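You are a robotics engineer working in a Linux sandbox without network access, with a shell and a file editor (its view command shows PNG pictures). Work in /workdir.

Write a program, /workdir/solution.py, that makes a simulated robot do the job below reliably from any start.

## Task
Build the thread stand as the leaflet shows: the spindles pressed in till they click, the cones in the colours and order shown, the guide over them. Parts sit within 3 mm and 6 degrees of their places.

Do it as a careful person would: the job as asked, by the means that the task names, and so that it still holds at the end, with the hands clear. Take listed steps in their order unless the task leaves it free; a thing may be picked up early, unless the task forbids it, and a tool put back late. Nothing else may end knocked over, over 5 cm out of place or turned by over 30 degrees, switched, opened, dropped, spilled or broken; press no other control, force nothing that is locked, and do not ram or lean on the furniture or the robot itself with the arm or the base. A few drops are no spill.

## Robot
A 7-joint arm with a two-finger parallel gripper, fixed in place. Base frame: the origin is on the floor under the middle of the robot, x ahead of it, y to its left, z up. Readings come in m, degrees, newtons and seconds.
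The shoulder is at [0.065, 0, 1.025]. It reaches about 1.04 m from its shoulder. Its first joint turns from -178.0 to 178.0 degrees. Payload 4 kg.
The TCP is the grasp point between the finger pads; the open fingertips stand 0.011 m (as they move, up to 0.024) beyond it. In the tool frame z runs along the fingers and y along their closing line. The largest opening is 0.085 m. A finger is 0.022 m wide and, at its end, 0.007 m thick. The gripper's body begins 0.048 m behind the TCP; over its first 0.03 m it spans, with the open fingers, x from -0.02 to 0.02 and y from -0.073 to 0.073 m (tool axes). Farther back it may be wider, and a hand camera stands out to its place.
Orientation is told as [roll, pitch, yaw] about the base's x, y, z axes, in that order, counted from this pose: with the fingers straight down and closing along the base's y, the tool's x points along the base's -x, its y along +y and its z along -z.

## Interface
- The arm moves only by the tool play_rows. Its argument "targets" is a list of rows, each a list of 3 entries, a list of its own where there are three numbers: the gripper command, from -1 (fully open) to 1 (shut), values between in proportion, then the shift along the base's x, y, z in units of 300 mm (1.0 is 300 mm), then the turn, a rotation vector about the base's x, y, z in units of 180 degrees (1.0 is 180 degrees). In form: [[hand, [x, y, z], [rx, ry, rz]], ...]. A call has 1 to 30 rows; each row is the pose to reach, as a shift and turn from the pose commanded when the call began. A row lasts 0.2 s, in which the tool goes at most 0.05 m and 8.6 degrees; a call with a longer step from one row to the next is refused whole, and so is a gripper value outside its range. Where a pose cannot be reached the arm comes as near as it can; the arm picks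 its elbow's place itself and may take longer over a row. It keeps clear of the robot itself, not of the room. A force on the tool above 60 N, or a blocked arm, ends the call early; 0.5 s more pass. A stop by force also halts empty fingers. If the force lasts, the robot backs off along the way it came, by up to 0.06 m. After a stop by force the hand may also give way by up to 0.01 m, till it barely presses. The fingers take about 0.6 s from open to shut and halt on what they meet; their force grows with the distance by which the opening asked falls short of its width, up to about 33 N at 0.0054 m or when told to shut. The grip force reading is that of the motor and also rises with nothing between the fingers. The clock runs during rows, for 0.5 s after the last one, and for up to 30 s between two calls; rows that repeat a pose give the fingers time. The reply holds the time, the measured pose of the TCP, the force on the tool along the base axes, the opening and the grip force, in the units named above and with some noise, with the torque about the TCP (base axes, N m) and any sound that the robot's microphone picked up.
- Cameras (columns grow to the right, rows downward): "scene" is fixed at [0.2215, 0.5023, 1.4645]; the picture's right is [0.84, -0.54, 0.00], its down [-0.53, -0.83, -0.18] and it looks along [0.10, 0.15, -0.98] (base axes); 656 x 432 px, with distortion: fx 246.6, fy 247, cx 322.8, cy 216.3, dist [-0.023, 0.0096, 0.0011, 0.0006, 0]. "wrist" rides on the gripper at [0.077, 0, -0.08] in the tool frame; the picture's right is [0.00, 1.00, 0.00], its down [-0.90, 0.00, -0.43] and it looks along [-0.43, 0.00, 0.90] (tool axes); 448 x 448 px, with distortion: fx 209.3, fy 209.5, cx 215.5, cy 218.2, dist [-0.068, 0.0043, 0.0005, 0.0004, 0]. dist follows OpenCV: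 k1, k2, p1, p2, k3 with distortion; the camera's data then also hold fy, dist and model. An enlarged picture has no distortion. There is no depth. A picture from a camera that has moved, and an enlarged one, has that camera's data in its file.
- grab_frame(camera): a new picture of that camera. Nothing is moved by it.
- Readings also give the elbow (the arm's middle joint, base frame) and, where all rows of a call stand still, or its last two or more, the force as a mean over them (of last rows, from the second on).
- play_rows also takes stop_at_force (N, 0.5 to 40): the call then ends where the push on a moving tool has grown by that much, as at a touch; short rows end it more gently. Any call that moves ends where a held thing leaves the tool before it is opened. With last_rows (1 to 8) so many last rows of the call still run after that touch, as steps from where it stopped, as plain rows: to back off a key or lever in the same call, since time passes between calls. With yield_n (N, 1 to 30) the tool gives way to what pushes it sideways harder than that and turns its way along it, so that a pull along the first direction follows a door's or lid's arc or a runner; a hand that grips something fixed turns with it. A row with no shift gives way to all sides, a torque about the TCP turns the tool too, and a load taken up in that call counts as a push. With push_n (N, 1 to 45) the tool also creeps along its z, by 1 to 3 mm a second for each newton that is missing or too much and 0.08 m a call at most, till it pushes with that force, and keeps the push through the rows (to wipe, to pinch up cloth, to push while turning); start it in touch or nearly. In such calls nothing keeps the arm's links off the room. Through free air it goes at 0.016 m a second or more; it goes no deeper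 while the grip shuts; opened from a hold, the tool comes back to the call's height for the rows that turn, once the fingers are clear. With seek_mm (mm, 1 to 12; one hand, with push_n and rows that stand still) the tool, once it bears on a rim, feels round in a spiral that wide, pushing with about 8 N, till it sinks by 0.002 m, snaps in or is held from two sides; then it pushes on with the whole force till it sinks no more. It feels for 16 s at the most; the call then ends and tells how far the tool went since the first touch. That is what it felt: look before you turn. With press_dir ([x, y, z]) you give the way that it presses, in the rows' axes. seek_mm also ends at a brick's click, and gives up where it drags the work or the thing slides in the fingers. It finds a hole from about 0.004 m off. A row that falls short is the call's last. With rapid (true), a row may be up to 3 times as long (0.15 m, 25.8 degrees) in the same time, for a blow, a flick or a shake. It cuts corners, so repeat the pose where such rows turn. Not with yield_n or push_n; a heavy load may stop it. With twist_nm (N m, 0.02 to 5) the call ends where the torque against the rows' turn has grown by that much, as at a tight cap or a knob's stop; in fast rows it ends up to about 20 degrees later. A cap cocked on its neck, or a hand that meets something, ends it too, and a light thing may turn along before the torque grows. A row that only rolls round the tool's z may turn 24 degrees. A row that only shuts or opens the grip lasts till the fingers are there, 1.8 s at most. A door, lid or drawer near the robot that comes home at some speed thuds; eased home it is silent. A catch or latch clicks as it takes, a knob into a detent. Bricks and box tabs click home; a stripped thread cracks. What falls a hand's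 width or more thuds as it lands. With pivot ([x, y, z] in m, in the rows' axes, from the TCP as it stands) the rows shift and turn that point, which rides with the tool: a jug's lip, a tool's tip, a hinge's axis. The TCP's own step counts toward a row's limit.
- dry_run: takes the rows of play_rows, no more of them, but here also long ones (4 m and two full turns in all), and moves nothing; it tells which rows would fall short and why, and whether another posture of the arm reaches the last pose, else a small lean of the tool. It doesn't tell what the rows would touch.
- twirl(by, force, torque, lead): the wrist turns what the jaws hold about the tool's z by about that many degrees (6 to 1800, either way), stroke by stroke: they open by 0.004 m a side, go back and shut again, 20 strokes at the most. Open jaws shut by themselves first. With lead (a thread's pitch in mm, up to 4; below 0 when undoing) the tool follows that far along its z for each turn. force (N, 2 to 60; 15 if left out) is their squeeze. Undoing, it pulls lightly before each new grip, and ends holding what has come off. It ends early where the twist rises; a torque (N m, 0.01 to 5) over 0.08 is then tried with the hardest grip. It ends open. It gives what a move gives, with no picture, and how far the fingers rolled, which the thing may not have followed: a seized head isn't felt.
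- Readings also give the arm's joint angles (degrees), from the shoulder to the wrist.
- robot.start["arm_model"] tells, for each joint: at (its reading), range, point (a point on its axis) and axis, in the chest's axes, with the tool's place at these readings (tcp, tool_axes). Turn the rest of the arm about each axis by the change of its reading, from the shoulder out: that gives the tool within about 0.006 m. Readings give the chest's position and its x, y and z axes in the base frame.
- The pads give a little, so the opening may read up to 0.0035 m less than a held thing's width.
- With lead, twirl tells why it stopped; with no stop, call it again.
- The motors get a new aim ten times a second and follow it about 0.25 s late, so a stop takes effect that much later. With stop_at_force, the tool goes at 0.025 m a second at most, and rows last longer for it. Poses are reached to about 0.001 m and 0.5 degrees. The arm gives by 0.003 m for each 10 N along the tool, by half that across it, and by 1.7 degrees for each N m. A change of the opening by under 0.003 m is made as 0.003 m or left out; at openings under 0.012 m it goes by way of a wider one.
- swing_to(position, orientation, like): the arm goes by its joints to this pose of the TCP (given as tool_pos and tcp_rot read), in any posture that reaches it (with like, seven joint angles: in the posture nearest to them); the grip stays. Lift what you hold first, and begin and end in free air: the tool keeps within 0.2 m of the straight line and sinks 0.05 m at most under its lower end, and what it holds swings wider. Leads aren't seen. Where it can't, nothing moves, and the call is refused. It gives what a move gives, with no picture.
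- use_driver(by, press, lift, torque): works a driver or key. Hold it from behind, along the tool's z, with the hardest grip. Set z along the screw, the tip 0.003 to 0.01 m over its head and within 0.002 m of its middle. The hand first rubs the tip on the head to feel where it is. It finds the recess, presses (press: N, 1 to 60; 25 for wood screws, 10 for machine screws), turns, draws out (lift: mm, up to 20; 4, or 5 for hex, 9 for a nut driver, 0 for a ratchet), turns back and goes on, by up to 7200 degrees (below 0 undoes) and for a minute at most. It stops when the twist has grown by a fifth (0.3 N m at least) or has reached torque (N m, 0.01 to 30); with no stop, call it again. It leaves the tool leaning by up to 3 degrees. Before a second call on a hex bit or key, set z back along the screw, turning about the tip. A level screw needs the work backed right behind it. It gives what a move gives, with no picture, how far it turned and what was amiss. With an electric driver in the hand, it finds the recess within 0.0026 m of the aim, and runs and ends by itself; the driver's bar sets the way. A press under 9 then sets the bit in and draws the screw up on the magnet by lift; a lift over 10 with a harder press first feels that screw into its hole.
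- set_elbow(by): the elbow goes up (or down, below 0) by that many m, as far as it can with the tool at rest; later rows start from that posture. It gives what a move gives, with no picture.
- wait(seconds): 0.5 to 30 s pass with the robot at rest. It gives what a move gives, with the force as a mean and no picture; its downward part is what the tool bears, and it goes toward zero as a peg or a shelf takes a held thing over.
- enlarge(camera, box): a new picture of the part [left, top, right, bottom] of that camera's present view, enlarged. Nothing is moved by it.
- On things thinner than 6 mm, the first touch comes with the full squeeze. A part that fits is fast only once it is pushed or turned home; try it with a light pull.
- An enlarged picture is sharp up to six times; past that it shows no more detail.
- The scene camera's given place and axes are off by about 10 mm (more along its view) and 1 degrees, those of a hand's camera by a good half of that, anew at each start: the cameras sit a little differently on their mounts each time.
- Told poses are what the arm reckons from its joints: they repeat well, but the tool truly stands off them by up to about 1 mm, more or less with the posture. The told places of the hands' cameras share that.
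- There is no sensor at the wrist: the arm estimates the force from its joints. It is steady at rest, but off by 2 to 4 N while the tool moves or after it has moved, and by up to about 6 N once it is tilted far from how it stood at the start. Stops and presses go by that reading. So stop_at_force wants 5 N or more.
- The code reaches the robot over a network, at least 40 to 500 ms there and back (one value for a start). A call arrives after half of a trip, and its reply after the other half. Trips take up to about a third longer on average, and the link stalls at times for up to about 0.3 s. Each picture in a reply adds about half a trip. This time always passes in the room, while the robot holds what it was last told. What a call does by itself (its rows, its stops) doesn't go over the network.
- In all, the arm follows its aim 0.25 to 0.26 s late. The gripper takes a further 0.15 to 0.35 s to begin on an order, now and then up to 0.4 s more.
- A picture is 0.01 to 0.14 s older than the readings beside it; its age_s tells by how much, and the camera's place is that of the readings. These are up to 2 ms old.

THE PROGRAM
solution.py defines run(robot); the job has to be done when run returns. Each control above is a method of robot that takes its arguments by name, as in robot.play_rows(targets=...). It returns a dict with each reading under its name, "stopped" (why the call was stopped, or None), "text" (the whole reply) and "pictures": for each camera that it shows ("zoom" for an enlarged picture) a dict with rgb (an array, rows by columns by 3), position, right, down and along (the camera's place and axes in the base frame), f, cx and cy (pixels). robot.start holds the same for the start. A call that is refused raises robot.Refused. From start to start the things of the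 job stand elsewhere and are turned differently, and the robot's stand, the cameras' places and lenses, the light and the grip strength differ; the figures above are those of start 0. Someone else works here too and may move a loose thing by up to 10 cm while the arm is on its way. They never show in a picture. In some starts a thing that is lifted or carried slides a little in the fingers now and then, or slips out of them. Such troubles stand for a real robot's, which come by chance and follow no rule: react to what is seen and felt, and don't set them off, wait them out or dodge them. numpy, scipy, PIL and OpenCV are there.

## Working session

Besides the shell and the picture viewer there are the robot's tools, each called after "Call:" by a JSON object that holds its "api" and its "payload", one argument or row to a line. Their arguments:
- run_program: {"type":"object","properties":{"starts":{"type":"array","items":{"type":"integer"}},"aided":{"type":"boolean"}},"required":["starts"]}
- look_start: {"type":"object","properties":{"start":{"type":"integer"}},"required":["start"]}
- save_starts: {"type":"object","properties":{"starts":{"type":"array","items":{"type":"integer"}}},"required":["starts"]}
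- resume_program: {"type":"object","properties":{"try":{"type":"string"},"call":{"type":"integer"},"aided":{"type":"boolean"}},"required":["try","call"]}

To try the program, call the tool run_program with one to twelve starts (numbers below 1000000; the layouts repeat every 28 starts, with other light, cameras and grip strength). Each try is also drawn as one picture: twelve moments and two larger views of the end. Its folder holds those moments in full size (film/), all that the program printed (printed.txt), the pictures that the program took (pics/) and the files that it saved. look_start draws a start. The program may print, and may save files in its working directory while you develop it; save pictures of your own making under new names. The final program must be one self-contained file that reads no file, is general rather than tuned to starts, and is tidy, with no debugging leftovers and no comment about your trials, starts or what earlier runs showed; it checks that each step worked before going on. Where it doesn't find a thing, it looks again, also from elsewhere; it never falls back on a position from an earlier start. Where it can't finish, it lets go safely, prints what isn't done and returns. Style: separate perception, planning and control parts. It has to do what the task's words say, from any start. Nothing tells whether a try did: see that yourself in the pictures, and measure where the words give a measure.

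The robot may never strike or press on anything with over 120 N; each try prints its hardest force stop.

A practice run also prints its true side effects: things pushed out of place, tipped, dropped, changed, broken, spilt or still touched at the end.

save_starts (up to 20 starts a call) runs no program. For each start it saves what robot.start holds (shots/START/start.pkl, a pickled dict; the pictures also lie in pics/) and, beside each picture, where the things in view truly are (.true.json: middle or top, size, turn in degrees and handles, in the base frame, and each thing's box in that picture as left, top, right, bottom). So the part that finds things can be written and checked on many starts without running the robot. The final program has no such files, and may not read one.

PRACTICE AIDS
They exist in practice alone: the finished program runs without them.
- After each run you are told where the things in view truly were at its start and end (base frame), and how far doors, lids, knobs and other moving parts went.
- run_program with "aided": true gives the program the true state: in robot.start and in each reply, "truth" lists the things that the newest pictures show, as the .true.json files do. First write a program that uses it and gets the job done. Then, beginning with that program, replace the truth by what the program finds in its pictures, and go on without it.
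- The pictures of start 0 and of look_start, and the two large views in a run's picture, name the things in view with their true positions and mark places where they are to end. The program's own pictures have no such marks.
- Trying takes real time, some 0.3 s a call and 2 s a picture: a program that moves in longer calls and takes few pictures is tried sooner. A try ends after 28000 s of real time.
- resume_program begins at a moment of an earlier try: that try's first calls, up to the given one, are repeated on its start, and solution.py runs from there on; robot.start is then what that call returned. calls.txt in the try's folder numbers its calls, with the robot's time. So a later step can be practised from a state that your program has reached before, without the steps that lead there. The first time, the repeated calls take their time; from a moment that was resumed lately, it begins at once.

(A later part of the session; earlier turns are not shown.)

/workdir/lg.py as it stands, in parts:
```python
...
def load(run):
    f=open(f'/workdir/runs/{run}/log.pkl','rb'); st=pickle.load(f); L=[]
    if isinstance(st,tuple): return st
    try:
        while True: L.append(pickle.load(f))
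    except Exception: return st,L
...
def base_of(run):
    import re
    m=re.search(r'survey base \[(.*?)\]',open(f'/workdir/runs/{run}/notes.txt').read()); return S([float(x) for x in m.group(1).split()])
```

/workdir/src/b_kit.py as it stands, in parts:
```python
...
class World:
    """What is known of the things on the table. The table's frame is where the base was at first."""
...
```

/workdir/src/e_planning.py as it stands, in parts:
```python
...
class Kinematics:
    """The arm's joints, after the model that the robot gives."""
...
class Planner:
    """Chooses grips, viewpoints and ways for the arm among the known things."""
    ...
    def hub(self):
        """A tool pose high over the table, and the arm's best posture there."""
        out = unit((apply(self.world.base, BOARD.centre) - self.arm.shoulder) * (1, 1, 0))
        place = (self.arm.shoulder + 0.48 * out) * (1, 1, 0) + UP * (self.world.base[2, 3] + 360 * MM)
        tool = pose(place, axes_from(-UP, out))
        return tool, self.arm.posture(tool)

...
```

Call:
{"api": "run_program", "payload": {
  "starts": [3,4,5,23,24,26,134,12],
  "aided": true
}}

```text
start 3: the program ran to its end; ended at 1913 s after 849 calls; force stops 0; side effects: none; picture: runs/023_start3/film.png
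truly, at the start (base frame, m): cone holder middle [0.353, 0.387, 0.77], turned 155.0 degrees; white thread cone middle [0.048, 0.683, 0.805], turned 50.0 degrees; cone holder middle [0.407, 0.258, 0.77], turned 174.0 degrees; red thread cone middle [-0.01, 0.796, 0.797], turned 171.0 degrees; cone holder middle [0.448, 0.436, 0.77], turned 126.0 degrees; yellow thread cone middle [0.083, 0.606, 0.805], turned 52.0 degrees; cone holder middle [0.542, 0.345, 0.77], turned 150.0 degrees; blue thread cone middle [0.126, 0.706, 0.805], turned -45.0 degrees; mast middle [0.257, 0.54, 0.764], turned -134.0 degrees; thread guide middle [0.204, 0.487, 0.77], turned -45.0 degrees; spindle middle [0.472, 0.494, 0.805], turned -45.0 degrees; spindle middle [0.503, 0.463, 0.805], turned -45.0 degrees; spindle middle [0.533, 0.433, 0.805], turned -45.0 degrees; spindle middle [0.564, 0.402, 0.805], turned -45.0 degrees; thread stand job board middle [0.267, 0.55, 0.758], turned -45.0 degrees; thread stand base middle [0.322, 0.605, 0.773], turned -45.0 degrees
truly, at the end (base frame, m): cone holder middle [0.285, 0.621, 0.788], turned -171.0 degrees; white thread cone middle [0.233, 0.673, 0.827], turned 55.0 degrees; cone holder middle [0.338, 0.569, 0.788], turned 122.0 degrees; red thread cone middle [0.284, 0.622, 0.827], turned 177.0 degrees; cone holder middle [0.39, 0.517, 0.788], turned 125.0 degrees; yellow thread cone middle [0.338, 0.568, 0.827], turned 59.0 degrees; cone holder middle [0.234, 0.674, 0.788], turned 164.0 degrees; blue thread cone middle [0.39, 0.516, 0.827], turned -41.0 degrees; mast middle [0.298, 0.588, 0.806], turned 52.0 degrees; thread guide middle [0.222, 0.498, 0.786], turned -39.0 degrees; spindle middle [0.39, 0.516, 0.81], turned -45.0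 degrees; spindle middle [0.338, 0.569, 0.81], turned -45.0 degrees; spindle middle [0.286, 0.621, 0.81], turned -45.0 degrees; spindle middle [0.233, 0.673, 0.81], turned -45.0 degrees; thread stand job board middle [0.267, 0.55, 0.758], turned -45.0 degrees; thread stand base middle [0.322, 0.605, 0.773], turned -45.0 degrees
test {'beside': (-21, 0, 0), 'blind': 1}
Setback: the teal guide isn't in its seat
Setback: no teal guide is at hand
Setback: no teal guide is at hand
Setback: no teal guide is at hand
Setback: no teal guide is at hand
Setback: no teal guide is at hand
Setback: no teal guide is at hand
Setback: no teal guide is at hand
Setback: no teal guide is at hand
Setback: no teal guide is at hand
Setback: no teal guide is at hand
Setback: no teal guide is at hand
Setback: no teal guide is at hand
Setback: no teal guide is at hand
Setback: no teal guide is at hand
Setback: no teal guide is at hand
Setback: no teal guide is at hand
Setback: no teal guide is at hand
Setback: no teal guide is at hand
Setback: no teal guide is at hand
Setback: no teal guide is at hand
Setback: no teal guide is at hand
Setback: no teal guide is at hand
Setback: no teal guide is at hand
Setback: no teal guide is at hand
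Setback: no teal guide is at hand
Setback: no teal guide is at hand
Setback: no teal guide is at hand
Not in place: teal guide.
calls 849 real 5354 cpu 417 MB 416

start 4: the program ran to its end; ended at 2030 s after 859 calls; force stops 0; side effects: none; picture: runs/023_start4/film.png
truly, at the start (base frame, m): cone holder middle [0.438, 0.219, 0.77], turned 137.0 degrees; white thread cone middle [0.04, 0.653, 0.805], turned -135.0 degrees; cone holder middle [0.496, 0.137, 0.767], turned 63.0 degrees; red thread cone middle [0.228, 0.667, 0.805], turned -45.0 degrees; cone holder middle [0.46, 0.301, 0.77], turned -45.0 degrees; yellow thread cone middle [0.001, 0.583, 0.805], turned -23.0 degrees; cone holder middle [0.571, 0.202, 0.766], turned 128.0 degrees; blue thread cone middle [0.12, 0.506, 0.805], turned 153.0 degrees; mast middle [0.293, 0.434, 0.764], turned -130.0 degrees; thread guide middle [0.239, 0.381, 0.77], turned -45.0 degrees; spindle middle [0.508, 0.387, 0.805], turned -45.0 degrees; spindle middle [0.538, 0.357, 0.805], turned -45.0 degrees; spindle middle [0.569, 0.327, 0.805], turned -45.0 degrees; spindle middle [0.599, 0.296, 0.805], turned -45.0 degrees
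truly, at the end (base frame, m): cone holder middle [0.373, 0.462, 0.788], turned 92.0 degrees; white thread cone middle [0.268, 0.568, 0.827], turned -138.0 degrees; cone holder middle [0.321, 0.515, 0.788], turned 48.0 degrees; red thread cone middle [0.321, 0.514, 0.827], turned -40.0 degrees; cone holder middle [0.426, 0.411, 0.788], turned -46.0 degrees; yellow thread cone middle [0.374, 0.461, 0.827], turned -17.0 degrees; cone holder middle [0.269, 0.568, 0.788], turned 142.0 degrees; blue thread cone middle [0.426, 0.41, 0.827], turned 165.0 degrees; mast middle [0.33, 0.467, 0.812], turned 131.0 degrees; thread guide middle [0.241, 0.387, 0.8], turned -50.0 degrees; spindle middle [0.426, 0.41, 0.81], turned -45.0 degrees; spindle middle [0.373, 0.462, 0.81], turned -45.0 degrees; spindle middle [0.321, 0.515, 0.81], turned -45.0 degrees; thread stand job board middle [0.303, 0.444, 0.758], turned -45.0 degrees; thread stand base middle [0.358, 0.499, 0.773], turned -45.0 degrees; thread stand leaflet middle [0.489, 0.628, 0.873], turned -47.0 degrees
test {'beside': (21, 0, 0)}
Setback: the part slipped out of the fingers
Setback: the teal guide isn't in its seat
Setback: no teal guide is at hand
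Setback: no teal guide is at hand
Setback: no teal guide is at hand
Setback: no teal guide is at hand
Setback: no teal guide is at hand
Setback: no teal guide is at hand
Setback: no teal guide is at hand
Setback: no teal guide is at hand
Setback: no teal guide is at hand
Setback: no teal guide is at hand
Setback: no teal guide is at hand
Setback: no teal guide is at hand
Setback: no teal guide is at hand
Setback: no teal guide is at hand
Setback: no teal guide is at hand
Setback: no teal guide is at hand
Setback: no teal guide is at hand
Setback: no teal guide is at hand
Setback: no teal guide is at hand
Setback: no teal guide is at hand
Setback: no teal guide is at hand
Setback: no teal guide is at hand
Setback: no teal guide is at hand
Setback: no teal guide is at hand
Setback: no teal guide is at hand
Setback: no teal guide is at hand
Setback: no teal guide is at hand
Not in place: teal guide.
calls 859 real 5650 cpu 419 MB 406

start 5: the program ran to its end; ended at 1954 s after 855 calls; force stops 0; side effects: none; picture: runs/023_start5/film.png
truly, at the start (base frame, m): cone holder middle [0.394, 0.206, 0.77], turned 148.0 degrees; white thread cone middle [0.003, 0.611, 0.805], turned -117.0 degrees; cone holder middle [0.448, 0.13, 0.77], turned 105.0 degrees; red thread cone middle [0.228, 0.667, 0.805], turned -45.0 degrees; cone holder middle [0.459, 0.301, 0.77], turned -45.0 degrees; yellow thread cone middle [0.1, 0.487, 0.805], turned -20.0 degrees; cone holder middle [0.542, 0.233, 0.77], turned -36.0 degrees; blue thread cone middle [0.161, 0.6, 0.805], turned -45.0 degrees; mast middle [0.293, 0.434, 0.764], turned -131.0 degrees; thread guide middle [0.239, 0.381, 0.77], turned -45.0 degrees; spindle middle [0.508, 0.388, 0.805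], turned -45.0 degrees; spindle middle [0.538, 0.357, 0.805], turned -45.0 degrees; spindle middle [0.568, 0.327, 0.805], turned -45.0 degrees; spindle middle [0.599, 0.297, 0.805], turned -45.0 degrees
truly, at the end (base frame, m): cone holder middle [0.321, 0.515, 0.788], turned -124.0 degrees; white thread cone middle [0.268, 0.567, 0.827], turned -120.0 degrees; cone holder middle [0.373, 0.462, 0.788], turned 57.0 degrees; red thread cone middle [0.321, 0.515, 0.827], turned -49.0 degrees; cone holder middle [0.426, 0.411, 0.788], turned -51.0 degrees; yellow thread cone middle [0.374, 0.46, 0.827], turned -12.0 degrees; cone holder middle [0.269, 0.568, 0.788], turned -3.0 degrees; blue thread cone middle [0.425, 0.41, 0.827], turned -46.0 degrees; mast middle [0.337, 0.472, 0.806], turned 133.0 degrees; thread guide middle [0.249, 0.39, 0.786], turned -49.0 degrees; spindle middle [0.425, 0.41, 0.81], turned 6.0 degrees; spindle middle [0.373, 0.463, 0.81], turned -38.0 degrees; spindle middle [0.321, 0.515, 0.81], turned -45.0 degrees; spindle middle [0.268, 0.567, 0.81], turned -45.0 degrees; thread stand base middle [0.358, 0.499, 0.773], turned -45.0 degrees; thread stand job board middle [0.302, 0.444, 0.758], turned -45.0 degrees
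test {'beside': (20, 8, 0), 'blind': 1}
Setback: the part doesn't show in the hand
Setback: the teal guide isn't in its seat
Setback: no teal guide is at hand
Setback: no teal guide is at hand
Setback: no teal guide is at hand
Setback: no teal guide is at hand
Setback: no teal guide is at hand
Setback: no teal guide is at hand
Setback: no teal guide is at hand
Setback: no teal guide is at hand
Setback: no teal guide is at hand
Setback: no teal guide is at hand
Setback: no teal guide is at hand
Setback: no teal guide is at hand
Setback: no teal guide is at hand
Setback: no teal guide is at hand
Setback: no teal guide is at hand
Setback: no teal guide is at hand
Setback: no teal guide is at hand
Setback: no teal guide is at hand
Setback: no teal guide is at hand
Setback: no teal guide is at hand
Setback: no teal guide is at hand
Setback: no teal guide is at hand
Setback: no teal guide is at hand
Setback: no teal guide is at hand
Setback: no teal guide is at hand
Setback: no teal guide is at hand
Setback: no teal guide is at hand
Not in place: teal guide.
calls 855 real 5577 cpu 419 MB 415

start 23: the program ran to its end; ended at 650 s after 327 calls; force stops 0; side effects: none; picture: runs/023_start23/film.png
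truly, at the start (base frame, m): cone holder middle [0.36, 0.233, 0.77], turned 108.0 degrees; white thread cone middle [-0.011, 0.606, 0.805], turned 146.0 degrees; cone holder middle [0.456, 0.132, 0.77], turned 20.0 degrees; red thread cone middle [0.228, 0.667, 0.805], turned -45.0 degrees; cone holder middle [0.46, 0.301, 0.77], turned -45.0 degrees; yellow thread cone middle [0.102, 0.502, 0.805], turned 13.0 degrees; cone holder middle [0.552, 0.224, 0.77], turned -158.0 degrees; blue thread cone middle [0.146, 0.584, 0.805], turned -69.0 degrees; mast middle [0.293, 0.434, 0.764], turned -131.0 degrees; thread guide middle [0.239, 0.381, 0.77], turned -45.0 degrees; spindle middle [0.508, 0.387, 0.805], turned -45.0 degrees; spindle middle [0.538, 0.357, 0.805], turned -45.0 degrees; spindle middle [0.569, 0.327, 0.805], turned -45.0 degrees; spindle middle [0.599, 0.296, 0.805], turned -45.0 degrees; thread stand job board middle [0.303, 0.444, 0.758], turned -45.0 degrees; thread stand base middle [0.358, 0.499, 0.773], turned -45.0 degrees
truly, at the end (base frame, m): cone holder middle [0.374, 0.463, 0.788], turned 38.0 degrees; white thread cone middle [0.268, 0.567, 0.827], turned 142.0 degrees; cone holder middle [0.321, 0.515, 0.788], turned -27.0 degrees; red thread cone middle [0.322, 0.515, 0.827], turned -38.0 degrees; cone holder middle [0.426, 0.411, 0.788], turned -42.0 degrees; yellow thread cone middle [0.374, 0.462, 0.827], turned 11.0 degrees; cone holder middle [0.269, 0.568, 0.788], turned -173.0 degrees; blue thread cone middle [0.425, 0.41, 0.827], turned -67.0 degrees; mast middle [0.383, 0.524, 0.888], turned 135.0 degrees; thread guide middle [0.363, 0.504, 1.001], turned -45.0 degrees; spindle middle [0.269, 0.567, 0.81], turned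 -45.0 degrees; thread stand base middle [0.358, 0.499, 0.773], turned -45.0 degrees; thread stand job board middle [0.303, 0.444, 0.758], turned -45.0 degrees; thread stand leaflet middle [0.488, 0.625, 0.873], turned -44.0 degrees; green thread cone middle [0.136, 0.695, 0.805], turned -45.0 degrees
The thread stand is built.
calls 327 real 2332 cpu 117 MB 275

start 24: the program ran to its end; ended at 562 s after 326 calls; force stops 0; side effects: none; picture: runs/023_start24/film.png
truly, at the start (base frame, m): cone holder middle [0.404, 0.333, 0.77], turned -39.0 degrees; white thread cone middle [0.12, 0.595, 0.805], turned 128.0 degrees; cone holder middle [0.534, 0.246, 0.767], turned -135.0 degrees; red thread cone middle [0.263, 0.773, 0.805], turned -45.0 degrees; cone holder middle [0.515, 0.418, 0.77], turned 158.0 degrees; yellow thread cone middle [0.178, 0.661, 0.805], turned -110.0 degrees; cone holder middle [0.591, 0.297, 0.766], turned 131.0 degrees; blue thread cone middle [0.028, 0.677, 0.805], turned 155.0 degrees; mast middle [0.328, 0.54, 0.764], turned -131.0 degrees; thread guide middle [0.275, 0.487, 0.77], turned -45.0 degrees; spindle middle [0.543, 0.494, 0.805], turned -45.0 degrees; spindle middle [0.573, 0.463, 0.805], turned -45.0 degrees; spindle middle [0.604, 0.433, 0.805], turned -45.0 degrees; spindle middle [0.634, 0.403, 0.805], turned -45.0 degrees
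truly, at the end (base frame, m): cone holder middle [0.409, 0.569, 0.788], turned -85.0 degrees; white thread cone middle [0.304, 0.673, 0.827], turned 126.0 degrees; cone holder middle [0.357, 0.622, 0.788], turned -135.0 degrees; red thread cone middle [0.356, 0.621, 0.827], turned -22.0 degrees; cone holder middle [0.461, 0.517, 0.788], turned 161.0 degrees; yellow thread cone middle [0.409, 0.569, 0.827], turned -107.0 degrees; cone holder middle [0.304, 0.674, 0.788], turned 130.0 degrees; blue thread cone middle [0.461, 0.517, 0.827], turned 156.0 degrees; mast middle [0.418, 0.631, 0.888], turned 45.0 degrees; thread guide middle [0.398, 0.611, 1.001], turned -45.0 degrees; spindle middle [0.409, 0.569, 0.81], turned -30.0 degrees; spindle middle [0.356, 0.621, 0.81], turned -15.0 degrees; thread stand job board middle [0.338, 0.55, 0.758], turned -45.0 degrees; thread stand base middle [0.393, 0.605, 0.773], turned -45.0 degrees
The thread stand is built.
calls 326 real 2010 cpu 102 MB 275

start 26: the program ran to its end; ended at 581 s after 323 calls; force stops 0; side effects: none; picture: runs/023_start26/film.png
truly, at the start (base frame, m): cone holder middle [0.374, 0.339, 0.77], turned 62.0 degrees; white thread cone middle [0.02, 0.701, 0.805], turned 30.0 degrees; cone holder middle [0.515, 0.223, 0.766], turned 81.0 degrees; red thread cone middle [0.263, 0.773, 0.805], turned -45.0 degrees; cone holder middle [0.495, 0.407, 0.77], turned -45.0 degrees; yellow thread cone middle [0.088, 0.776, 0.805], turned 70.0 degrees; cone holder middle [0.596, 0.342, 0.77], turned -90.0 degrees; blue thread cone middle [0.196, 0.706, 0.805], turned -45.0 degrees; mast middle [0.328, 0.54, 0.764], turned -130.0 degrees; thread guide middle [0.275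, 0.487, 0.77], turned -45.0 degrees; spindle middle [0.543, 0.494, 0.805], turned -45.0 degrees; spindle middle [0.573, 0.463, 0.805], turned -45.0 degrees; spindle middle [0.604, 0.433, 0.805], turned -45.0 degrees; spindle middle [0.634, 0.403, 0.805], turned -45.0 degrees
truly, at the end (base frame, m): cone holder middle [0.409, 0.569, 0.788], turned 1.0 degrees; white thread cone middle [0.304, 0.673, 0.827], turned 27.0 degrees; cone holder middle [0.356, 0.622, 0.788], turned 81.0 degrees; red thread cone middle [0.356, 0.621, 0.827], turned -22.0 degrees; cone holder middle [0.461, 0.516, 0.788], turned -44.0 degrees; yellow thread cone middle [0.409, 0.569, 0.827], turned 78.0 degrees; cone holder middle [0.304, 0.674, 0.788], turned -43.0 degrees; blue thread cone middle [0.461, 0.516, 0.827], turned -44.0 degrees; mast middle [0.418, 0.63, 0.888], turned 45.0 degrees; thread guide middle [0.398, 0.61, 1.001], turned -45.0 degrees; spindle middle [0.409, 0.569, 0.81], turned -30.0 degrees; spindle middle [0.356, 0.621, 0.81], turned -15.0 degrees; thread stand job board middle [0.338, 0.55, 0.758], turned -45.0 degrees; thread stand base middle [0.393, 0.606, 0.773], turned -45.0 degrees
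The thread stand is built.
calls 323 real 2131 cpu 100 MB 273

start 134: the program ran to its end; ended at 711 s after 377 calls; force stops 0; side effects: none; picture: runs/023_start134/film.png
truly, at the start (base frame, m): cone holder middle [0.702, 0.036, 0.77], turned -11.0 degrees; white thread cone middle [0.741, -0.462, 0.805], turned 105.0 degrees; cone holder middle [0.704, 0.209, 0.766], turned 130.0 degrees; red thread cone middle [0.453, -0.44, 0.795], turned 83.0 degrees; cone holder middle [0.587, 0.099, 0.77], turned -54.0 degrees; yellow thread cone middle [0.738, -0.38, 0.805], turned -169.0 degrees; cone holder middle [0.59, 0.213, 0.766], turned -24.0 degrees; blue thread cone middle [0.57, -0.36, 0.805], turned 40.0 degrees; mast middle [0.636, -0.15, 0.764], turned 3.0 degrees; thread guide middle [0.711, -0.15, 0.77], turned 90.0 degrees; spindle middle [0.517, 0.035, 0.805], turned 90.0 degrees; spindle middle [0.517, 0.078, 0.805], turned 90.0 degrees; spindle middle [0.517, 0.121, 0.805], turned 90.0 degrees; spindle middle [0.517, 0.164, 0.805], turned 90.0 degrees; thread stand leaflet middle [0.364, -0.087, 0.873], turned 90.0 degrees
truly, at the end (base frame, m): cone holder middle [0.559, -0.039, 0.788], turned -13.0 degrees; white thread cone middle [0.558, -0.26, 0.827], turned 70.0 degrees; cone holder middle [0.56, -0.261, 0.788], turned 129.0 degrees; red thread cone middle [0.559, -0.186, 0.827], turned 84.0 degrees; cone holder middle [0.559, -0.113, 0.788], turned -31.0 degrees; yellow thread cone middle [0.559, -0.113, 0.827], turned 159.0 degrees; cone holder middle [0.56, -0.187, 0.788], turned -22.0 degrees; blue thread cone middle [0.558, -0.039, 0.827], turned 43.0 degrees; mast middle [0.509, -0.15, 0.888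], turned -90.0 degrees; thread guide middle [0.537, -0.15, 1.001], turned 90.0 degrees; spindle middle [0.559, -0.039, 0.81], turned 75.0 degrees; spindle middle [0.559, -0.187, 0.81], turned 90.0 degrees; thread stand leaflet middle [0.364, -0.087, 0.873], turned 90.0 degrees; thread stand base middle [0.544, -0.15, 0.773], turned 90.0 degrees; thread stand job board middle [0.622, -0.15, 0.758], turned 90.0 degrees; green thread cone middle [0.562, -0.445, 0.805], turned 90.0 degrees
Setback: the part slipped out of the fingers
Setback: the part slipped out of the fingers
Setback: there is no free way for the arm
Setback: there is no free way for the arm
Setback: there is no free way for the arm
The thread stand is built.
calls 377 real 2413 cpu 185 MB 282

start 12: the program ran to its end; ended at 564 s after 329 calls; force stops 0; side effects: none; picture: runs/023_start12/film.png
truly, at the start (base frame, m): cone holder middle [0.281, 0.294, 0.77], turned -17.0 degrees; white thread cone middle [-0.026, 0.733, 0.805], turned -99.0 degrees; cone holder middle [0.508, 0.29, 0.767], turned 69.0 degrees; red thread cone middle [0.157, 0.738, 0.805], turned -45.0 degrees; cone holder middle [0.397, 0.246, 0.77], turned -24.0 degrees; yellow thread cone middle [-0.058, 0.634, 0.805], turned -76.0 degrees; cone holder middle [0.59, 0.386, 0.766], turned -51.0 degrees; blue thread cone middle [0.079, 0.618, 0.805], turned 22.0 degrees; mast middle [0.222, 0.505, 0.764], turned -130.0 degrees; thread guide middle [0.169, 0.452, 0.77], turned -45.0 degrees; spindle middle [0.437, 0.458, 0.805], turned -45.0 degrees; spindle middle [0.467, 0.428, 0.805], turned -45.0 degrees; spindle middle [0.498, 0.398, 0.805], turned -45.0 degrees; spindle middle [0.528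, 0.367, 0.805], turned -45.0 degrees; thread stand job board middle [0.232, 0.515, 0.758], turned -45.0 degrees; thread stand base middle [0.287, 0.57, 0.773], turned -45.0 degrees
truly, at the end (base frame, m): cone holder middle [0.302, 0.534, 0.788], turned 45.0 degrees; white thread cone middle [0.197, 0.638, 0.827], turned -87.0 degrees; cone holder middle [0.198, 0.639, 0.788], turned 56.0 degrees; red thread cone middle [0.25, 0.585, 0.827], turned -52.0 degrees; cone holder middle [0.25, 0.586, 0.788], turned -81.0 degrees; yellow thread cone middle [0.303, 0.533, 0.827], turned -77.0 degrees; cone holder middle [0.355, 0.481, 0.788], turned -38.0 degrees; blue thread cone middle [0.355, 0.481, 0.827], turned 16.0 degrees; mast middle [0.312, 0.595, 0.888], turned 135.0 degrees; thread guide middle [0.292, 0.575, 1.001], turned -45.0 degrees; spindle middle [0.355, 0.481, 0.81], turned -45.0 degrees; spindle middle [0.302, 0.533, 0.81], turned -45.0 degrees; spindle middle [0.25, 0.586, 0.81], turned -45.0 degrees; spindle middle [0.198, 0.638, 0.81], turned -37.0 degrees; thread stand job board middle [0.232, 0.515, 0.758], turned -45.0 degrees; thread stand base middle [0.287, 0.57, 0.773], turned -45.0 degrees
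The thread stand is built.
calls 329 real 2072 cpu 107 MB 276
```

```bash
cd /workdir; for s in 4 3 5; do echo == $s; n=$(grep -n "TEST beside" runs/023_start$s/notes.txt | cut -d: -f1); sed -n "$((n-3)),$((n+36))p" runs/023_start$s/notes.txt | cut -c1-190; done
```

```text
== 4
 303   locate_in_hand mast 0.72 d[-0.6 -0.0 0.2 0.0 0.2 -0.2]
 303 measure_load 1.2 w11.9
 303   track_base base 0.80 d[1.1 -0.3 -0.1 0.0 -0.0 -0.0]
 304 TEST beside
 306 lower off [-0.2 0.4 -0.9 0.2 -0.0 0.2] F [-0.3  1.2 -0.3]  stopped in row 8: th
 309   locate_seated mast 0.83 d[3.0 -0.4 0.8 -0.3 4.1 0.3]
 309   sits white mast [3.0 -0.4 0.8 -0.3 4.1 0.3] True
 309 deliver done
 309 plan teal guide c3.3 o20 take[-0.6 -144.5 35.9 -119.8 -119.8 -14.6] leave[20.0 36.1 268.2 -119.5 -120.1 -14.5] 
 313   relocate guide 0.87 d[-0.4 -0.2 0.5 -0.9 0.7 0.1]
 317   locate_gripped guide 0.80 d[-0.5 -0.1 0.1 0.2 -0.6 0.1]
 318 take width 20.9
 321   locate_in_hand guide 0.75 d[0.0 0.2 0.3 -0.0 0.3 -0.1]
 321   locate_in_hand guide 0.75 d[0.0 0.2 0.8 -0.0 1.0 -0.1]
 321   locate_in_hand guide 0.75 d[0.0 0.2 0.9 -0.0 1.0 -0.1]
 321 measure_load 0.4 w20.3
 321   track_base base 0.81 d[-0.9 1.2 0.2 -0.0 0.0 -0.1]
 326   locate_in_hand guide 0.73 d[0.2 0.2 0.3 -0.0 0.5 -0.2]
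 326   locate_in_hand guide 0.71 d[0.0 0.2 0.9 -0.0 1.1 -0.2]
 326   locate_in_hand guide 0.73 d[1.3 0.0 -1.8 0.7 -0.1 0.3]
 326 measure_load 0.3 w20.3
 326   locate_mouth mast 0.56 d[1.1 -0.3 -0.2 0.3 -0.5 -0.2]
 328 lower off [-0.1 0.4 0.3 0.1 -0.1 0.2] F [-2.9  0.6  0.1]  stopped in row 8: th
 328 insert off [-0.1 0.4 0.3 0.1 -0.1 0.2] F [-2.9  0.6  0.1] 
 329   heard thud F [-0.5, -0.4, -1.0]
 331   locate_seated guide 0.29 d[-0.4 -1.5 1.0 -1.6 3.8 -2.2]
 331 deliver SETBACK the teal guide isn't in its seat
 335   locate_seated guide 0.03 d[0.7 -3.2 0.4 1.4 2.5 0.9]
 345   locate_seated guide 0.07 d[-2.6 -7.7 -1.8 1.7 1.0 2.5]
 353   locate_seated guide 0.07 d[-2.6 -7.7 -1.8 1.7 1.0 2.5]
 353 search grec[-294.9 -19.7 0.5 -0.0 0.1 41.7] missing [('guide', 'teal')]
 363   locate_seated guide 0.09 d[-5.0 -3.9 -3.2 2.7 -1.4 -1.6]
 371   locate_seated guide 0.09 d[-5.0 -3.9 -3.2 2.7 -1.4 -1.6]
 371 search grec[-294.9 -19.7 0.5 -0.0 0.1 41.7] missing [('guide', 'teal')]
 381   locate_seated guide 0.13 d[-8.9 -5.5 -2.2 2.4 0.9 1.4]
 389   locate_seated guide 0.13 d[-8.9 -5.5 -2.2 2.4 0.9 1.4]
 389 search grec[-294.9 -19.7 0.5 -0.0 0.1 41.7] missing [('guide', 'teal')]
 399   locate_seated guide 0.13 d[-9.3 -4.6 -2.9 2.1 0.5 2.0]
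 408   locate_seated guide 0.13 d[-9.3 -4.6 -2.9 2.1 0.5 2.0]
 408 search grec[-294.9 -19.7 0.5 -0.0 0.1 41.7] missing [('guide', 'teal')]
== 3
 294   locate_in_hand mast 0.76 d[0.9 0.1 0.5 0.3 -0.4 0.5]
 294 measure_load 1.4 w12.0
 294   track_base base 0.83 d[0.1 -1.0 0.8 0.0 -0.0 0.0]
 295 TEST beside
 297 lower off [1.2 -0.3 -1.5 0.4 -0.0 -0.1] F [ 0.9  0.8 -0.3]  stopped in row 8: th
 300 TEST blind
 300 deliver done
 300 plan teal guide c2.7 o20 take[0.2 -146.5 35.2 -112.6 -112.9 -25.9] leave[0.0 33.0 267.1 -112.8 -112.7 -26.0] 
 303   relocate guide 0.89 d[0.2 -1.1 -0.8 -1.1 1.1 -0.1]
 307   locate_gripped guide 0.81 d[-0.5 0.7 0.1 0.0 -0.7 -0.3]
 308 take width 20.4
 311   locate_in_hand guide 0.78 d[-0.2 -0.0 -0.2 0.0 -0.4 0.0]
 311   locate_in_hand guide 0.79 d[-0.2 0.0 -0.5 -0.0 -0.7 0.0]
 311   locate_in_hand guide 0.79 d[-0.2 0.0 -0.4 -0.0 -0.7 0.0]
 311 measure_load 0.3 w20.4
 311   track_base base 0.78 d[-0.1 0.8 -0.8 0.0 0.0 -0.0]
 316   locate_in_hand guide 0.79 d[0.4 0.0 -1.0 0.5 0.3 0.1]
 316   locate_in_hand guide 0.78 d[0.3 -0.0 -0.3 0.3 0.3 0.2]
 316   locate_in_hand guide 0.78 d[0.3 0.0 -0.3 0.2 0.3 0.1]
 316 measure_load 2.6 w20.4
 316   locate_mouth mast 0.76 d[-1.4 1.2 1.0 1.1 -4.4 -0.1]
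 318 lower off [0.4 0.4 -1.0 0.1 -0.2 -0.2] F [-1.2  0.2  0.9]  stopped in row 8: th
 318 insert off [0.4 0.4 -1.0 0.1 -0.2 -0.2] F [-1.2  0.2  0.9] 
 319   heard thud F [1.4, 1.9, 0.1]
 321   locate_seated guide 0.22 d[8.1 6.8 0.4 -0.4 4.3 -0.7]
 321 deliver SETBACK the teal guide isn't in its seat
 325   locate_seated guide 0.09 d[6.2 -4.0 -4.1 1.0 2.4 -0.0]
 335   locate_seated guide 0.08 d[-2.6 -3.7 -0.7 -1.4 -0.2 -0.1]
 343   locate_seated guide 0.08 d[-2.6 -3.7 -0.7 -1.4 -0.2 -0.1]
 343 search grec[-294.5 -18.6 0.8 0.1 0.1 49.7] missing [('guide', 'teal')]
 353   locate_seated guide 0.20 d[1.7 -3.7 -1.6 -2.6 -1.0 -1.6]
 361   locate_seated guide 0.20 d[1.7 -3.7 -1.6 -2.6 -1.0 -1.6]
 361 search grec[-294.5 -18.6 0.8 0.1 0.1 49.7] missing [('guide', 'teal')]
 369 repose [ 45.  29. -45.  65.  20.  94. -15.]
 373   locate_seated guide 0.19 d[1.4 -0.5 0.7 0.8 -1.1 -1.6]
 381   locate_seated guide 0.19 d[1.4 -0.5 0.7 0.8 -1.1 -1.6]
 381 search grec[-294.5 -18.6 0.8 0.1 0.1 49.7] missing [('guide', 'teal')]
 391   locate_seated guide 0.13 d[-0.2 -0.7 0.2 -0.0 -0.0 0.1]
 399   locate_seated guide 0.13 d[-0.2 -0.7 0.2 -0.0 -0.0 0.1]
 399 search grec[-294.5 -18.6 0.8 0.1 0.1 49.7] missing [('guide', 'teal')]
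== 5
 300   locate_in_hand mast 0.64 d[0.7 -0.2 0.5 -0.0 -0.0 -0.5]
 300 measure_load 1.5 w12.1
 300   track_base base 0.84 d[0.7 0.1 0.6 0.0 0.0 -0.0]
 301 TEST beside
 303 lower off [0.0 -0.3 1.4 0.2 0.1 -0.1] F [ 1.6  1.4 -0.7]  stopped in row 8: th
 306 TEST blind
 306 deliver done
 306 plan teal guide c2.9 o20 take[-0.1 -145.2 36.0 -119.7 -119.9 -14.7] leave[0.0 35.4 267.9 -119.8 -119.8 -14.7] 
 310   relocate guide 0.86 d[-0.4 -0.3 -0.6 -0.8 0.8 -0.1]
 314   locate_gripped guide 0.76 d[-0.6 0.1 -0.1 0.1 -1.3 -0.1]
 315 take width 20.5
 318   locate_in_hand guide 0.71 d[-0.1 0.2 0.0 -0.1 0.0 -0.1]
 318   locate_in_hand guide 0.69 d[-0.1 0.2 1.6 -0.0 1.8 -0.0]
 318   locate_in_hand guide 0.69 d[-0.2 0.2 1.6 -0.0 1.9 -0.0]
 318 measure_load 0.4 w20.5
 318   track_base base 0.70 d[-0.4 -0.3 0.2 0.0 0.0 -0.2]
 323   locate_in_hand guide 0.67 d[0.1 0.1 -0.2 0.1 0.2 0.1]
 323   locate_in_hand guide 0.65 d[0.0 0.1 1.2 0.3 2.2 0.1]
 323   locate_in_hand guide 0.68 d[1.2 -0.1 -1.6 0.8 0.3 0.5]
 323 measure_load 1.0 w20.5
 323   locate_mouth mast 0.66 d[0.8 0.2 2.3 -1.7 4.7 -0.6]
 325 lower off [0.1 0.7 -2.3 0.0 -0.1 0.1] F [-0.5 -2.1  0.4]  stopped in row 8: th
 325 insert off [0.1 0.7 -2.3 0.0 -0.1 0.1] F [-0.5 -2.1  0.4] 
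 326   heard thud F [0.6, -0.7, -0.3]
 328   locate_seated guide 0.20 d[3.4 8.6 1.8 -2.5 -0.9 -1.1]
 328 deliver SETBACK the teal guide isn't in its seat
 332   locate_seated guide 0.05 d[7.1 -8.6 -0.1 1.2 1.7 0.2]
 342   locate_seated guide 0.02 d[-0.8 -0.3 0.3 -0.3 0.1 0.3]
 350   locate_seated guide 0.02 d[-0.8 -0.3 0.3 -0.3 0.1 0.3]
 350 search grec[-294.1 -19.8 -0.2 0.0 0.1 40.8] missing [('guide', 'teal')]
 360   locate_seated guide 0.09 d[0.6 0.2 -0.0 0.4 0.3 -0.1]
 368   locate_seated guide 0.09 d[0.6 0.2 -0.0 0.4 0.3 -0.1]
 368 search grec[-294.1 -19.8 -0.2 0.0 0.1 40.8] missing [('guide', 'teal')]
 378   locate_seated guide 0.11 d[0.5 0.2 0.0 0.0 0.4 -0.1]
 386   locate_seated guide 0.11 d[0.5 0.2 0.0 0.0 0.4 -0.1]
 386 search grec[-294.1 -19.8 -0.2 0.0 0.1 40.8] missing [('guide', 'teal')]
 396   locate_seated guide 0.10 d[0.3 -0.5 -0.9 -1.1 0.3 -0.0]
 404   locate_seated guide 0.10 d[0.3 -0.5 -0.9 -1.1 0.3 -0.0]
 404 search grec[-294.1 -19.8 -0.2 0.0 0.1 40.8] missing [('guide', 'teal')]
 414   locate_seated guide 0.11 d[0.3 0.4 0.4 1.0 -0.0 0.2]
```

View /workdir/runs/023_start4/film.png

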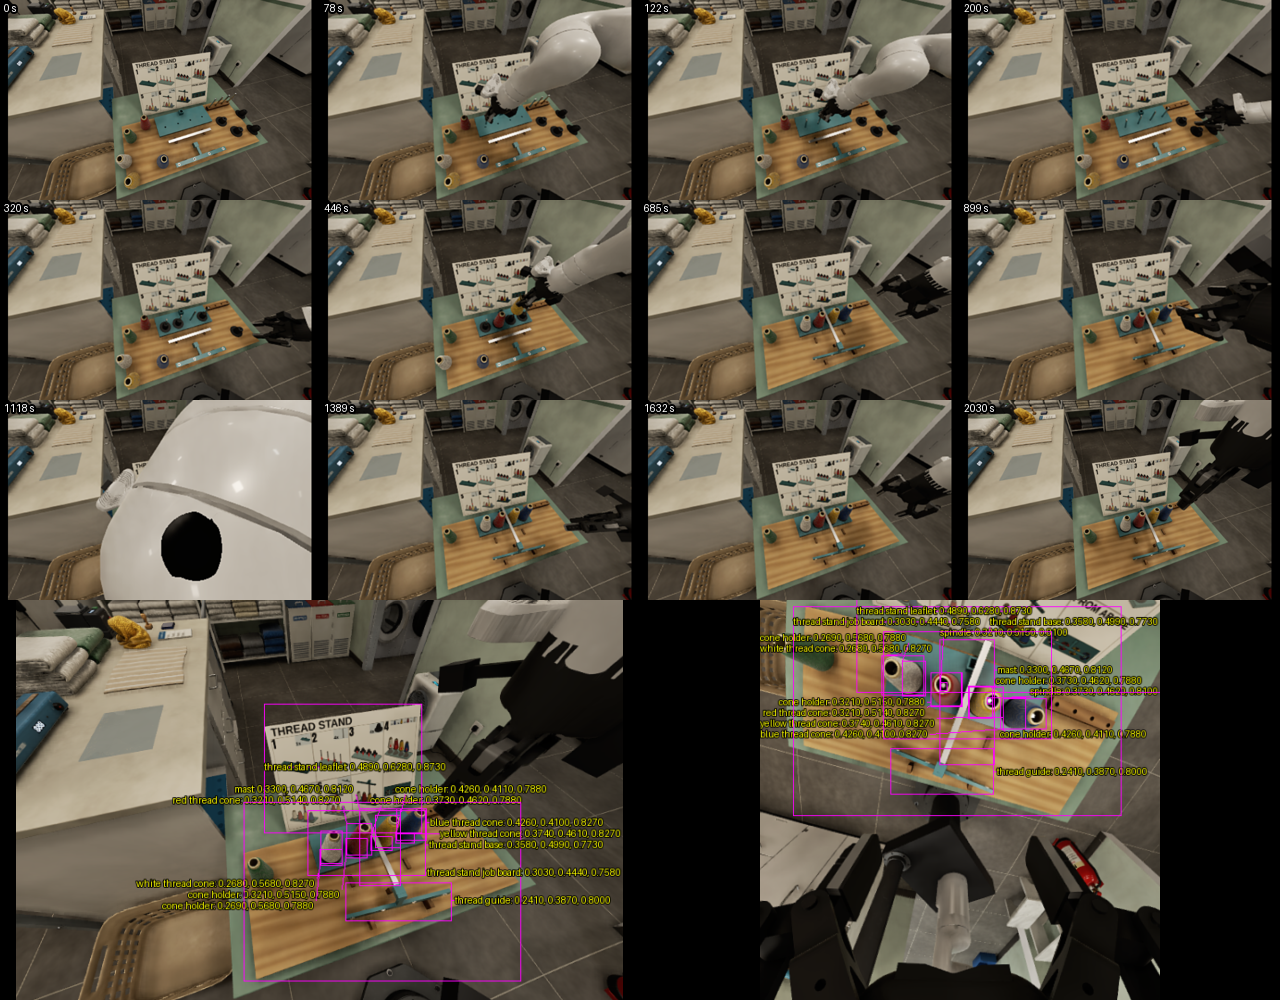

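```bash
cd /workdir && for r in runs/02[0-3]_start*; do echo "$(basename $r) $(grep -h -B1 'sits white mast' $r/notes.txt | head -2 | awk '{printf "%s ", ($2=="sits")? $5" "$6" "$7" "$8" "$9" "$10 : $4}') | $(grep -h 'locate_mouth mast' $r/notes.txt | head -1 | cut -c25-)"; done; grep -n "Setback\|SETBACK" runs/023_start134/notes.txt | cut -c1-150
```

```text
020_start14  | 
020_start18 0.83 [-1.5 -0.1 1.0 -0.0 0.9 -0.3]  |  0.75 d[2.0 -0.2 -1.0 -0.1 -1.0 -0.4]
020_start2 0.80 [0.4 1.2 -0.3 0.4 0.0 -0.1]  |  0.76 d[0.5 -3.4 0.3 -0.2 -0.4 0.1]
020_start22  | 
020_start5 0.74 [-2.7 -0.2 2.2 -0.1 1.9 -0.3]  |  0.79 d[2.2 -0.1 -1.4 0.0 -1.8 0.8]
020_start7 0.83 [-0.6 -0.2 -0.0 -0.1 0.7 1.9]  |  0.77 d[0.8 -0.5 0.5 0.1 -0.8 0.3]
020_start8  | 
020_start9 0.73 [-0.2 0.7 -0.2 0.1 -0.1 0.2]  |  0.78 d[-0.1 -1.7 -1.0 -0.5 -0.0 0.4]
021_start116 0.84 [-0.4 -0.3 1.1 0.1 0.5 -0.1]  |  0.71 d[0.1 -0.3 -0.4 -0.1 -0.5 -0.7]
021_start122 0.90 [-0.6 -0.3 1.1 -0.0 0.3 -0.2]  |  0.79 d[0.6 0.0 0.0 0.2 -0.3 0.3]
021_start123 0.74 [-0.4 0.1 0.5 0.0 0.2 0.4]  |  0.77 d[0.8 -0.4 -0.2 -0.0 -0.1 -0.7]
021_start124 0.78 [0.1 1.7 0.2 1.1 0.2 1.1]  |  0.78 d[-0.1 -1.6 0.9 -1.1 -0.1 -0.2]
021_start125 0.87 [-0.9 0.0 1.1 -0.0 0.6 0.4]  |  0.77 d[1.2 -0.3 0.6 -0.1 -0.4 -0.3]
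021_start126 0.89 [-1.3 0.1 1.9 -0.1 0.5 -0.2]  |  0.79 d[1.4 -0.9 -0.5 0.0 -0.5 0.8]
021_start127 0.75 [-0.6 -0.0 0.1 0.2 0.7 0.1]  |  0.78 d[0.7 -0.5 -0.9 -0.1 -0.6 0.4]
021_start134 0.81 [-2.0 -0.3 3.2 -0.0 2.1 0.2]  |  0.80 d[0.8 0.5 -2.3 0.2 -1.7 -0.1]
022_start16 0.86 [-0.7 0.1 0.5 0.1 0.2 0.0]  |  0.80 d[0.6 -0.3 0.2 -0.1 -0.3 -0.1]
022_start17 0.79 [-0.5 0.1 0.5 -0.0 0.5 1.4]  |  0.83 d[-0.3 -1.0 -0.3 -0.1 -0.4 -1.2]
022_start19 0.78 [0.3 0.7 -0.8 0.2 -0.0 0.1]  |  0.83 d[0.2 -1.2 -1.1 -0.4 -0.1 -0.0]
022_start20 0.83 [-2.2 0.3 0.4 0.2 2.0 0.2]  |  0.80 d[1.8 -1.3 -1.5 -0.1 -2.1 -0.6]
022_start21 0.72 [0.0 0.4 1.6 0.3 0.0 -0.2]  |  0.81 d[-0.6 -1.4 -0.7 -0.2 0.0 0.0]
022_start23 0.41 [1.4 -0.1 -2.1 1.7 5.6 0.1]  |  0.05 d[-0.1 -0.3 -0.2 1.5 -0.2 -0.3]
022_start24 0.78 [0.2 0.7 -1.8 0.2 0.0 -0.4]  |  0.78 d[-1.5 0.2 0.9 -0.0 0.3 0.4]
022_start25 0.79 [-0.2 0.6 -0.2 0.3 -0.1 0.6]  |  0.81 d[-0.1 -1.2 2.1 -0.3 0.0 0.4]
023_start12 0.85 [0.4 -0.5 0.2 -0.1 -0.5 1.7]  |  0.79 d[-0.3 -0.3 -1.1 -0.0 0.4 -1.1]
023_start134 0.62 [0.0 0.1 -0.1 0.4 0.6 0.6]  |  0.78 d[-0.8 0.4 -0.2 -0.4 -0.4 -0.8]
023_start23 0.79 [-0.5 -0.2 -0.2 0.0 0.1 -0.9]  |  0.75 d[0.4 -0.1 -0.6 0.3 -0.2 0.3]
023_start24 0.75 [0.5 0.3 0.6 -0.0 0.0 -0.2]  |  0.78 d[-0.1 -0.7 -0.2 -0.2 -0.3 -0.5]
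023_start26 0.70 [-0.2 -0.5 1.2 -0.2 0.1 0.2]  |  0.85 d[0.5 -0.6 1.0 0.0 -0.4 -0.4]
023_start3  |  0.76 d[-1.4 1.2 1.0 1.1 -4.4 -0.1]
023_start4 0.83 [3.0 -0.4 0.8 -0.3 4.1 0.3]  |  0.56 d[1.1 -0.3 -0.2 0.3 -0.5 -0.2]
023_start5  |  0.66 d[0.8 0.2 2.3 -1.7 4.7 -0.6]
10:  31 take SETBACK the part slipped out of the fingers
196: 246 deliver SETBACK the part slipped out of the fingers
277: 320 take SETBACK there is no free way for the arm
280: 321 take SETBACK there is no free way for the arm
283: 322 take SETBACK there is no free way for the arm
```

```bash
cd /workdir && sed -n 268,292p runs/023_start134/notes.txt | cut -c1-170; ./py lg.py 023_start134 316 328 | cut -c1-200
```

```text
 319   locate_seated cone 0.91 d[-0.2 0.2 -0.2 -0.1 -0.1 0.1]
 319   locate_seated cone 0.91 d[-0.2 0.3 -0.0 -0.0 -0.0 0.0]
 319   sits yellow cone [-0.2 0.3 -0.0 -0.1 -0.1 -0.0] True
 319   locate_seated cone 0.94 d[0.8 0.8 -0.7 -0.1 0.0 -0.0]
 319   locate_seated cone 0.94 d[0.8 0.8 -0.2 -0.1 0.0 -0.0]
 319   sits blue cone [0.9 0.7 -0.2 -0.1 -0.0 0.0] True
 319 inspect ok
 320 repose [-41.  31. -50.  64.  23.  95. -17.]
 320 plan white mast c4.8 o25 take[40.0 -102.1 30.6 -175.3 -0.1 40.6] leave[16.3 38.4 178.0 -0.0 -116.0 -0.0] 
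 320 take SETBACK there is no free way for the arm
 321 repose [-41.  31. -50.  64.  23.  95. -17.]
 321 plan white mast c8.8 o25 take[40.0 -102.1 30.6 -175.3 -0.1 40.6] leave[16.3 38.4 178.0 -0.0 -116.0 -0.0] 
 321 take SETBACK there is no free way for the arm
 322 repose [-41.  31. -50.  64.  23.  95. -17.]
 322 plan white mast c12.2 o25 take[49.9 -102.1 30.5 -177.2 -0.1 31.4] leave[16.3 38.4 187.9 -0.0 -110.0 -0.0] 
 322 take SETBACK there is no free way for the arm
 322 plan white mast c12.3 o25 take[38.6 -102.1 30.6 0.1 -157.9 -0.1] leave[16.3 38.4 176.6 -149.2 0.0 100.7] 
 325   relocate mast 0.86 d[-0.9 -1.0 1.4 0.8 -0.7 0.1]
 325   relocate mast 0.88 d[-0.3 0.1 0.0 -0.0 -0.0 -0.3]
 329   locate_gripped mast 0.93 d[0.0 0.1 0.1 0.1 0.0 -0.0]
 330 take width 12.0
 331 WATCH
 333   locate_in_hand mast 0.90 d[0.0 -0.2 0.1 -0.0 -0.0 -0.1]
 333   locate_in_hand mast 0.91 d[0.0 -0.1 0.8 -0.0 -0.3 -0.0]
 333   locate_in_hand mast 0.91 d[0.9 -0.1 1.0 0.0 -0.0 -0.0]
316 play_ t546.8 r1856 16 [ 22.8  56.6 174.7]  p [ 572.2 -163.3 1096. ] e [-0.1 -0.8 -0.2] [0.2 0.  0.1] F [-1.  0.  2.] w84.7  
317 enlarge r1858
318 play_ t549.7 r1864 11 [ -0.9 154.6  25.6]  p [ 571.3   -8.3 1121.6] e [-0.1 -0.4 -0.2] [ 0.2  0.2 -0.1] F [0. 0. 1.] w84.7  
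319 enlarge r1865
320 play_ t556.2 r1882 9 [ -45.9 -116.4  -13.1]  p [ 525.4 -125.  1109.3] e [-0.1 -0.6  0.6] [-0.  -0.   0.2] F [-0.  0.  0.] w84.7  
321 play_ t577.9 r1945 2 [ 0.   0.  -0.2]  p [ 525.6 -124.5 1108.5] e [ 0.1 -0.2 -0. ] [-0.  -0.   0.3] F [-1. -0.  1.] w36.9  
322 play_ t599.9 r2006 2 [-0.  -0.1  0. ]  p [ 525.6 -124.5 1108.5] e [ 0.1 -0.1 -0.1] [-0.  -0.   0.3] F [-0. -0.  1.] w36.9  
323 play_ t628.1 r2078 27 [ 120.9   39.8 -264.3]  p [646.6 -85.2 843.5] e [ 0.1 -0.6 -0.7] [0.1 0.1 0.2] F [-1. -0.  1.] w36.9  
324 grab_frame r2080
325 enlarge r2081
326 play_ t632.5 r2088 5 [ -1.2 -27.1 -65.1] {'stop_at_force': 7} p [ 645.6 -112.7  779. ] e [ 0.3 -1.  -0.2] [0.1 0.1 0.4] F [-1.  1.  1.] w36.9  
327 play_ t633.9 r2093 2 [0. 0. 0.]  p [ 645.7 -112.5  779. ] e [ 0.4 -0.8 -0.2] [0.1 0.1 0.4] F [-1.  0.  1.] w12.0  
328 grab_frame r2094
```

```bash
cd /workdir && cat > tmp/j1.py <<'EOF'
from lg import *
import glob
for d in sorted(glob.glob('runs/023_start*')):
    run=d[5:]; st,L=load(run)[:2]
    k=Kinematics(st); base=base_of(run); w=World(base,base); p=Planner(k,w); hub,j=p.hub()
    out=[]
    for i,(name,kw,o,t) in enumerate(L):
        if 'tool_pos' in o and np.linalg.norm(np.array(o['tool_pos'])-hub[:3,3])<.006:
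            out.append('%s%d:%.1f'%(name[0],i+1,np.abs(np.array(o['joint angles'])-np.degrees(j)).max()))
    print(run,np.degrees(j).round(),' '.join(out[:12]))
EOF
./py tmp/j1.py
```

```text
023_start12 [ 47.  29. -45.  64.  20.  94. -15.] p164:13.1 s165:0.3 p274:6.0 p322:10.5 s323:0.5 p328:17.5 s329:0.4
023_start134 [-39.  29. -45.  64.  20.  94. -15.] p3:52.1 s4:3.5 s248:3.1 p320:5.2 p321:5.1 p322:5.1 p377:1.3
023_start23 [ 37.  29. -45.  64.  20.  94. -15.] p271:19.5 s272:0.3 p275:3.3 p320:8.7 s321:7.4 p326:89.2 s327:0.2
023_start24 [ 38.  28. -45.  65.  20.  94. -16.] s275:0.6 p299:5.8 p325:85.0 s326:0.9
023_start26 [ 39.  29. -45.  63.  20.  95. -15.] s271:0.4 p322:58.1 s323:0.9
023_start3 [ 45.  29. -45.  64.  20.  94. -15.] p123:8.7 s124:1.0 p276:43.1 s277:0.4 p368:49.8 s369:0.3 p424:52.4 s425:0.2 p480:54.0 s481:0.2 p536:50.9 s537:0.3
023_start4 [ 36.  28. -45.  65.  20.  94. -16.] p858:54.2 s859:0.5
023_start5 [ 38.  30. -45.  63.  21.  95. -15.] p854:54.6 s855:0.6
```

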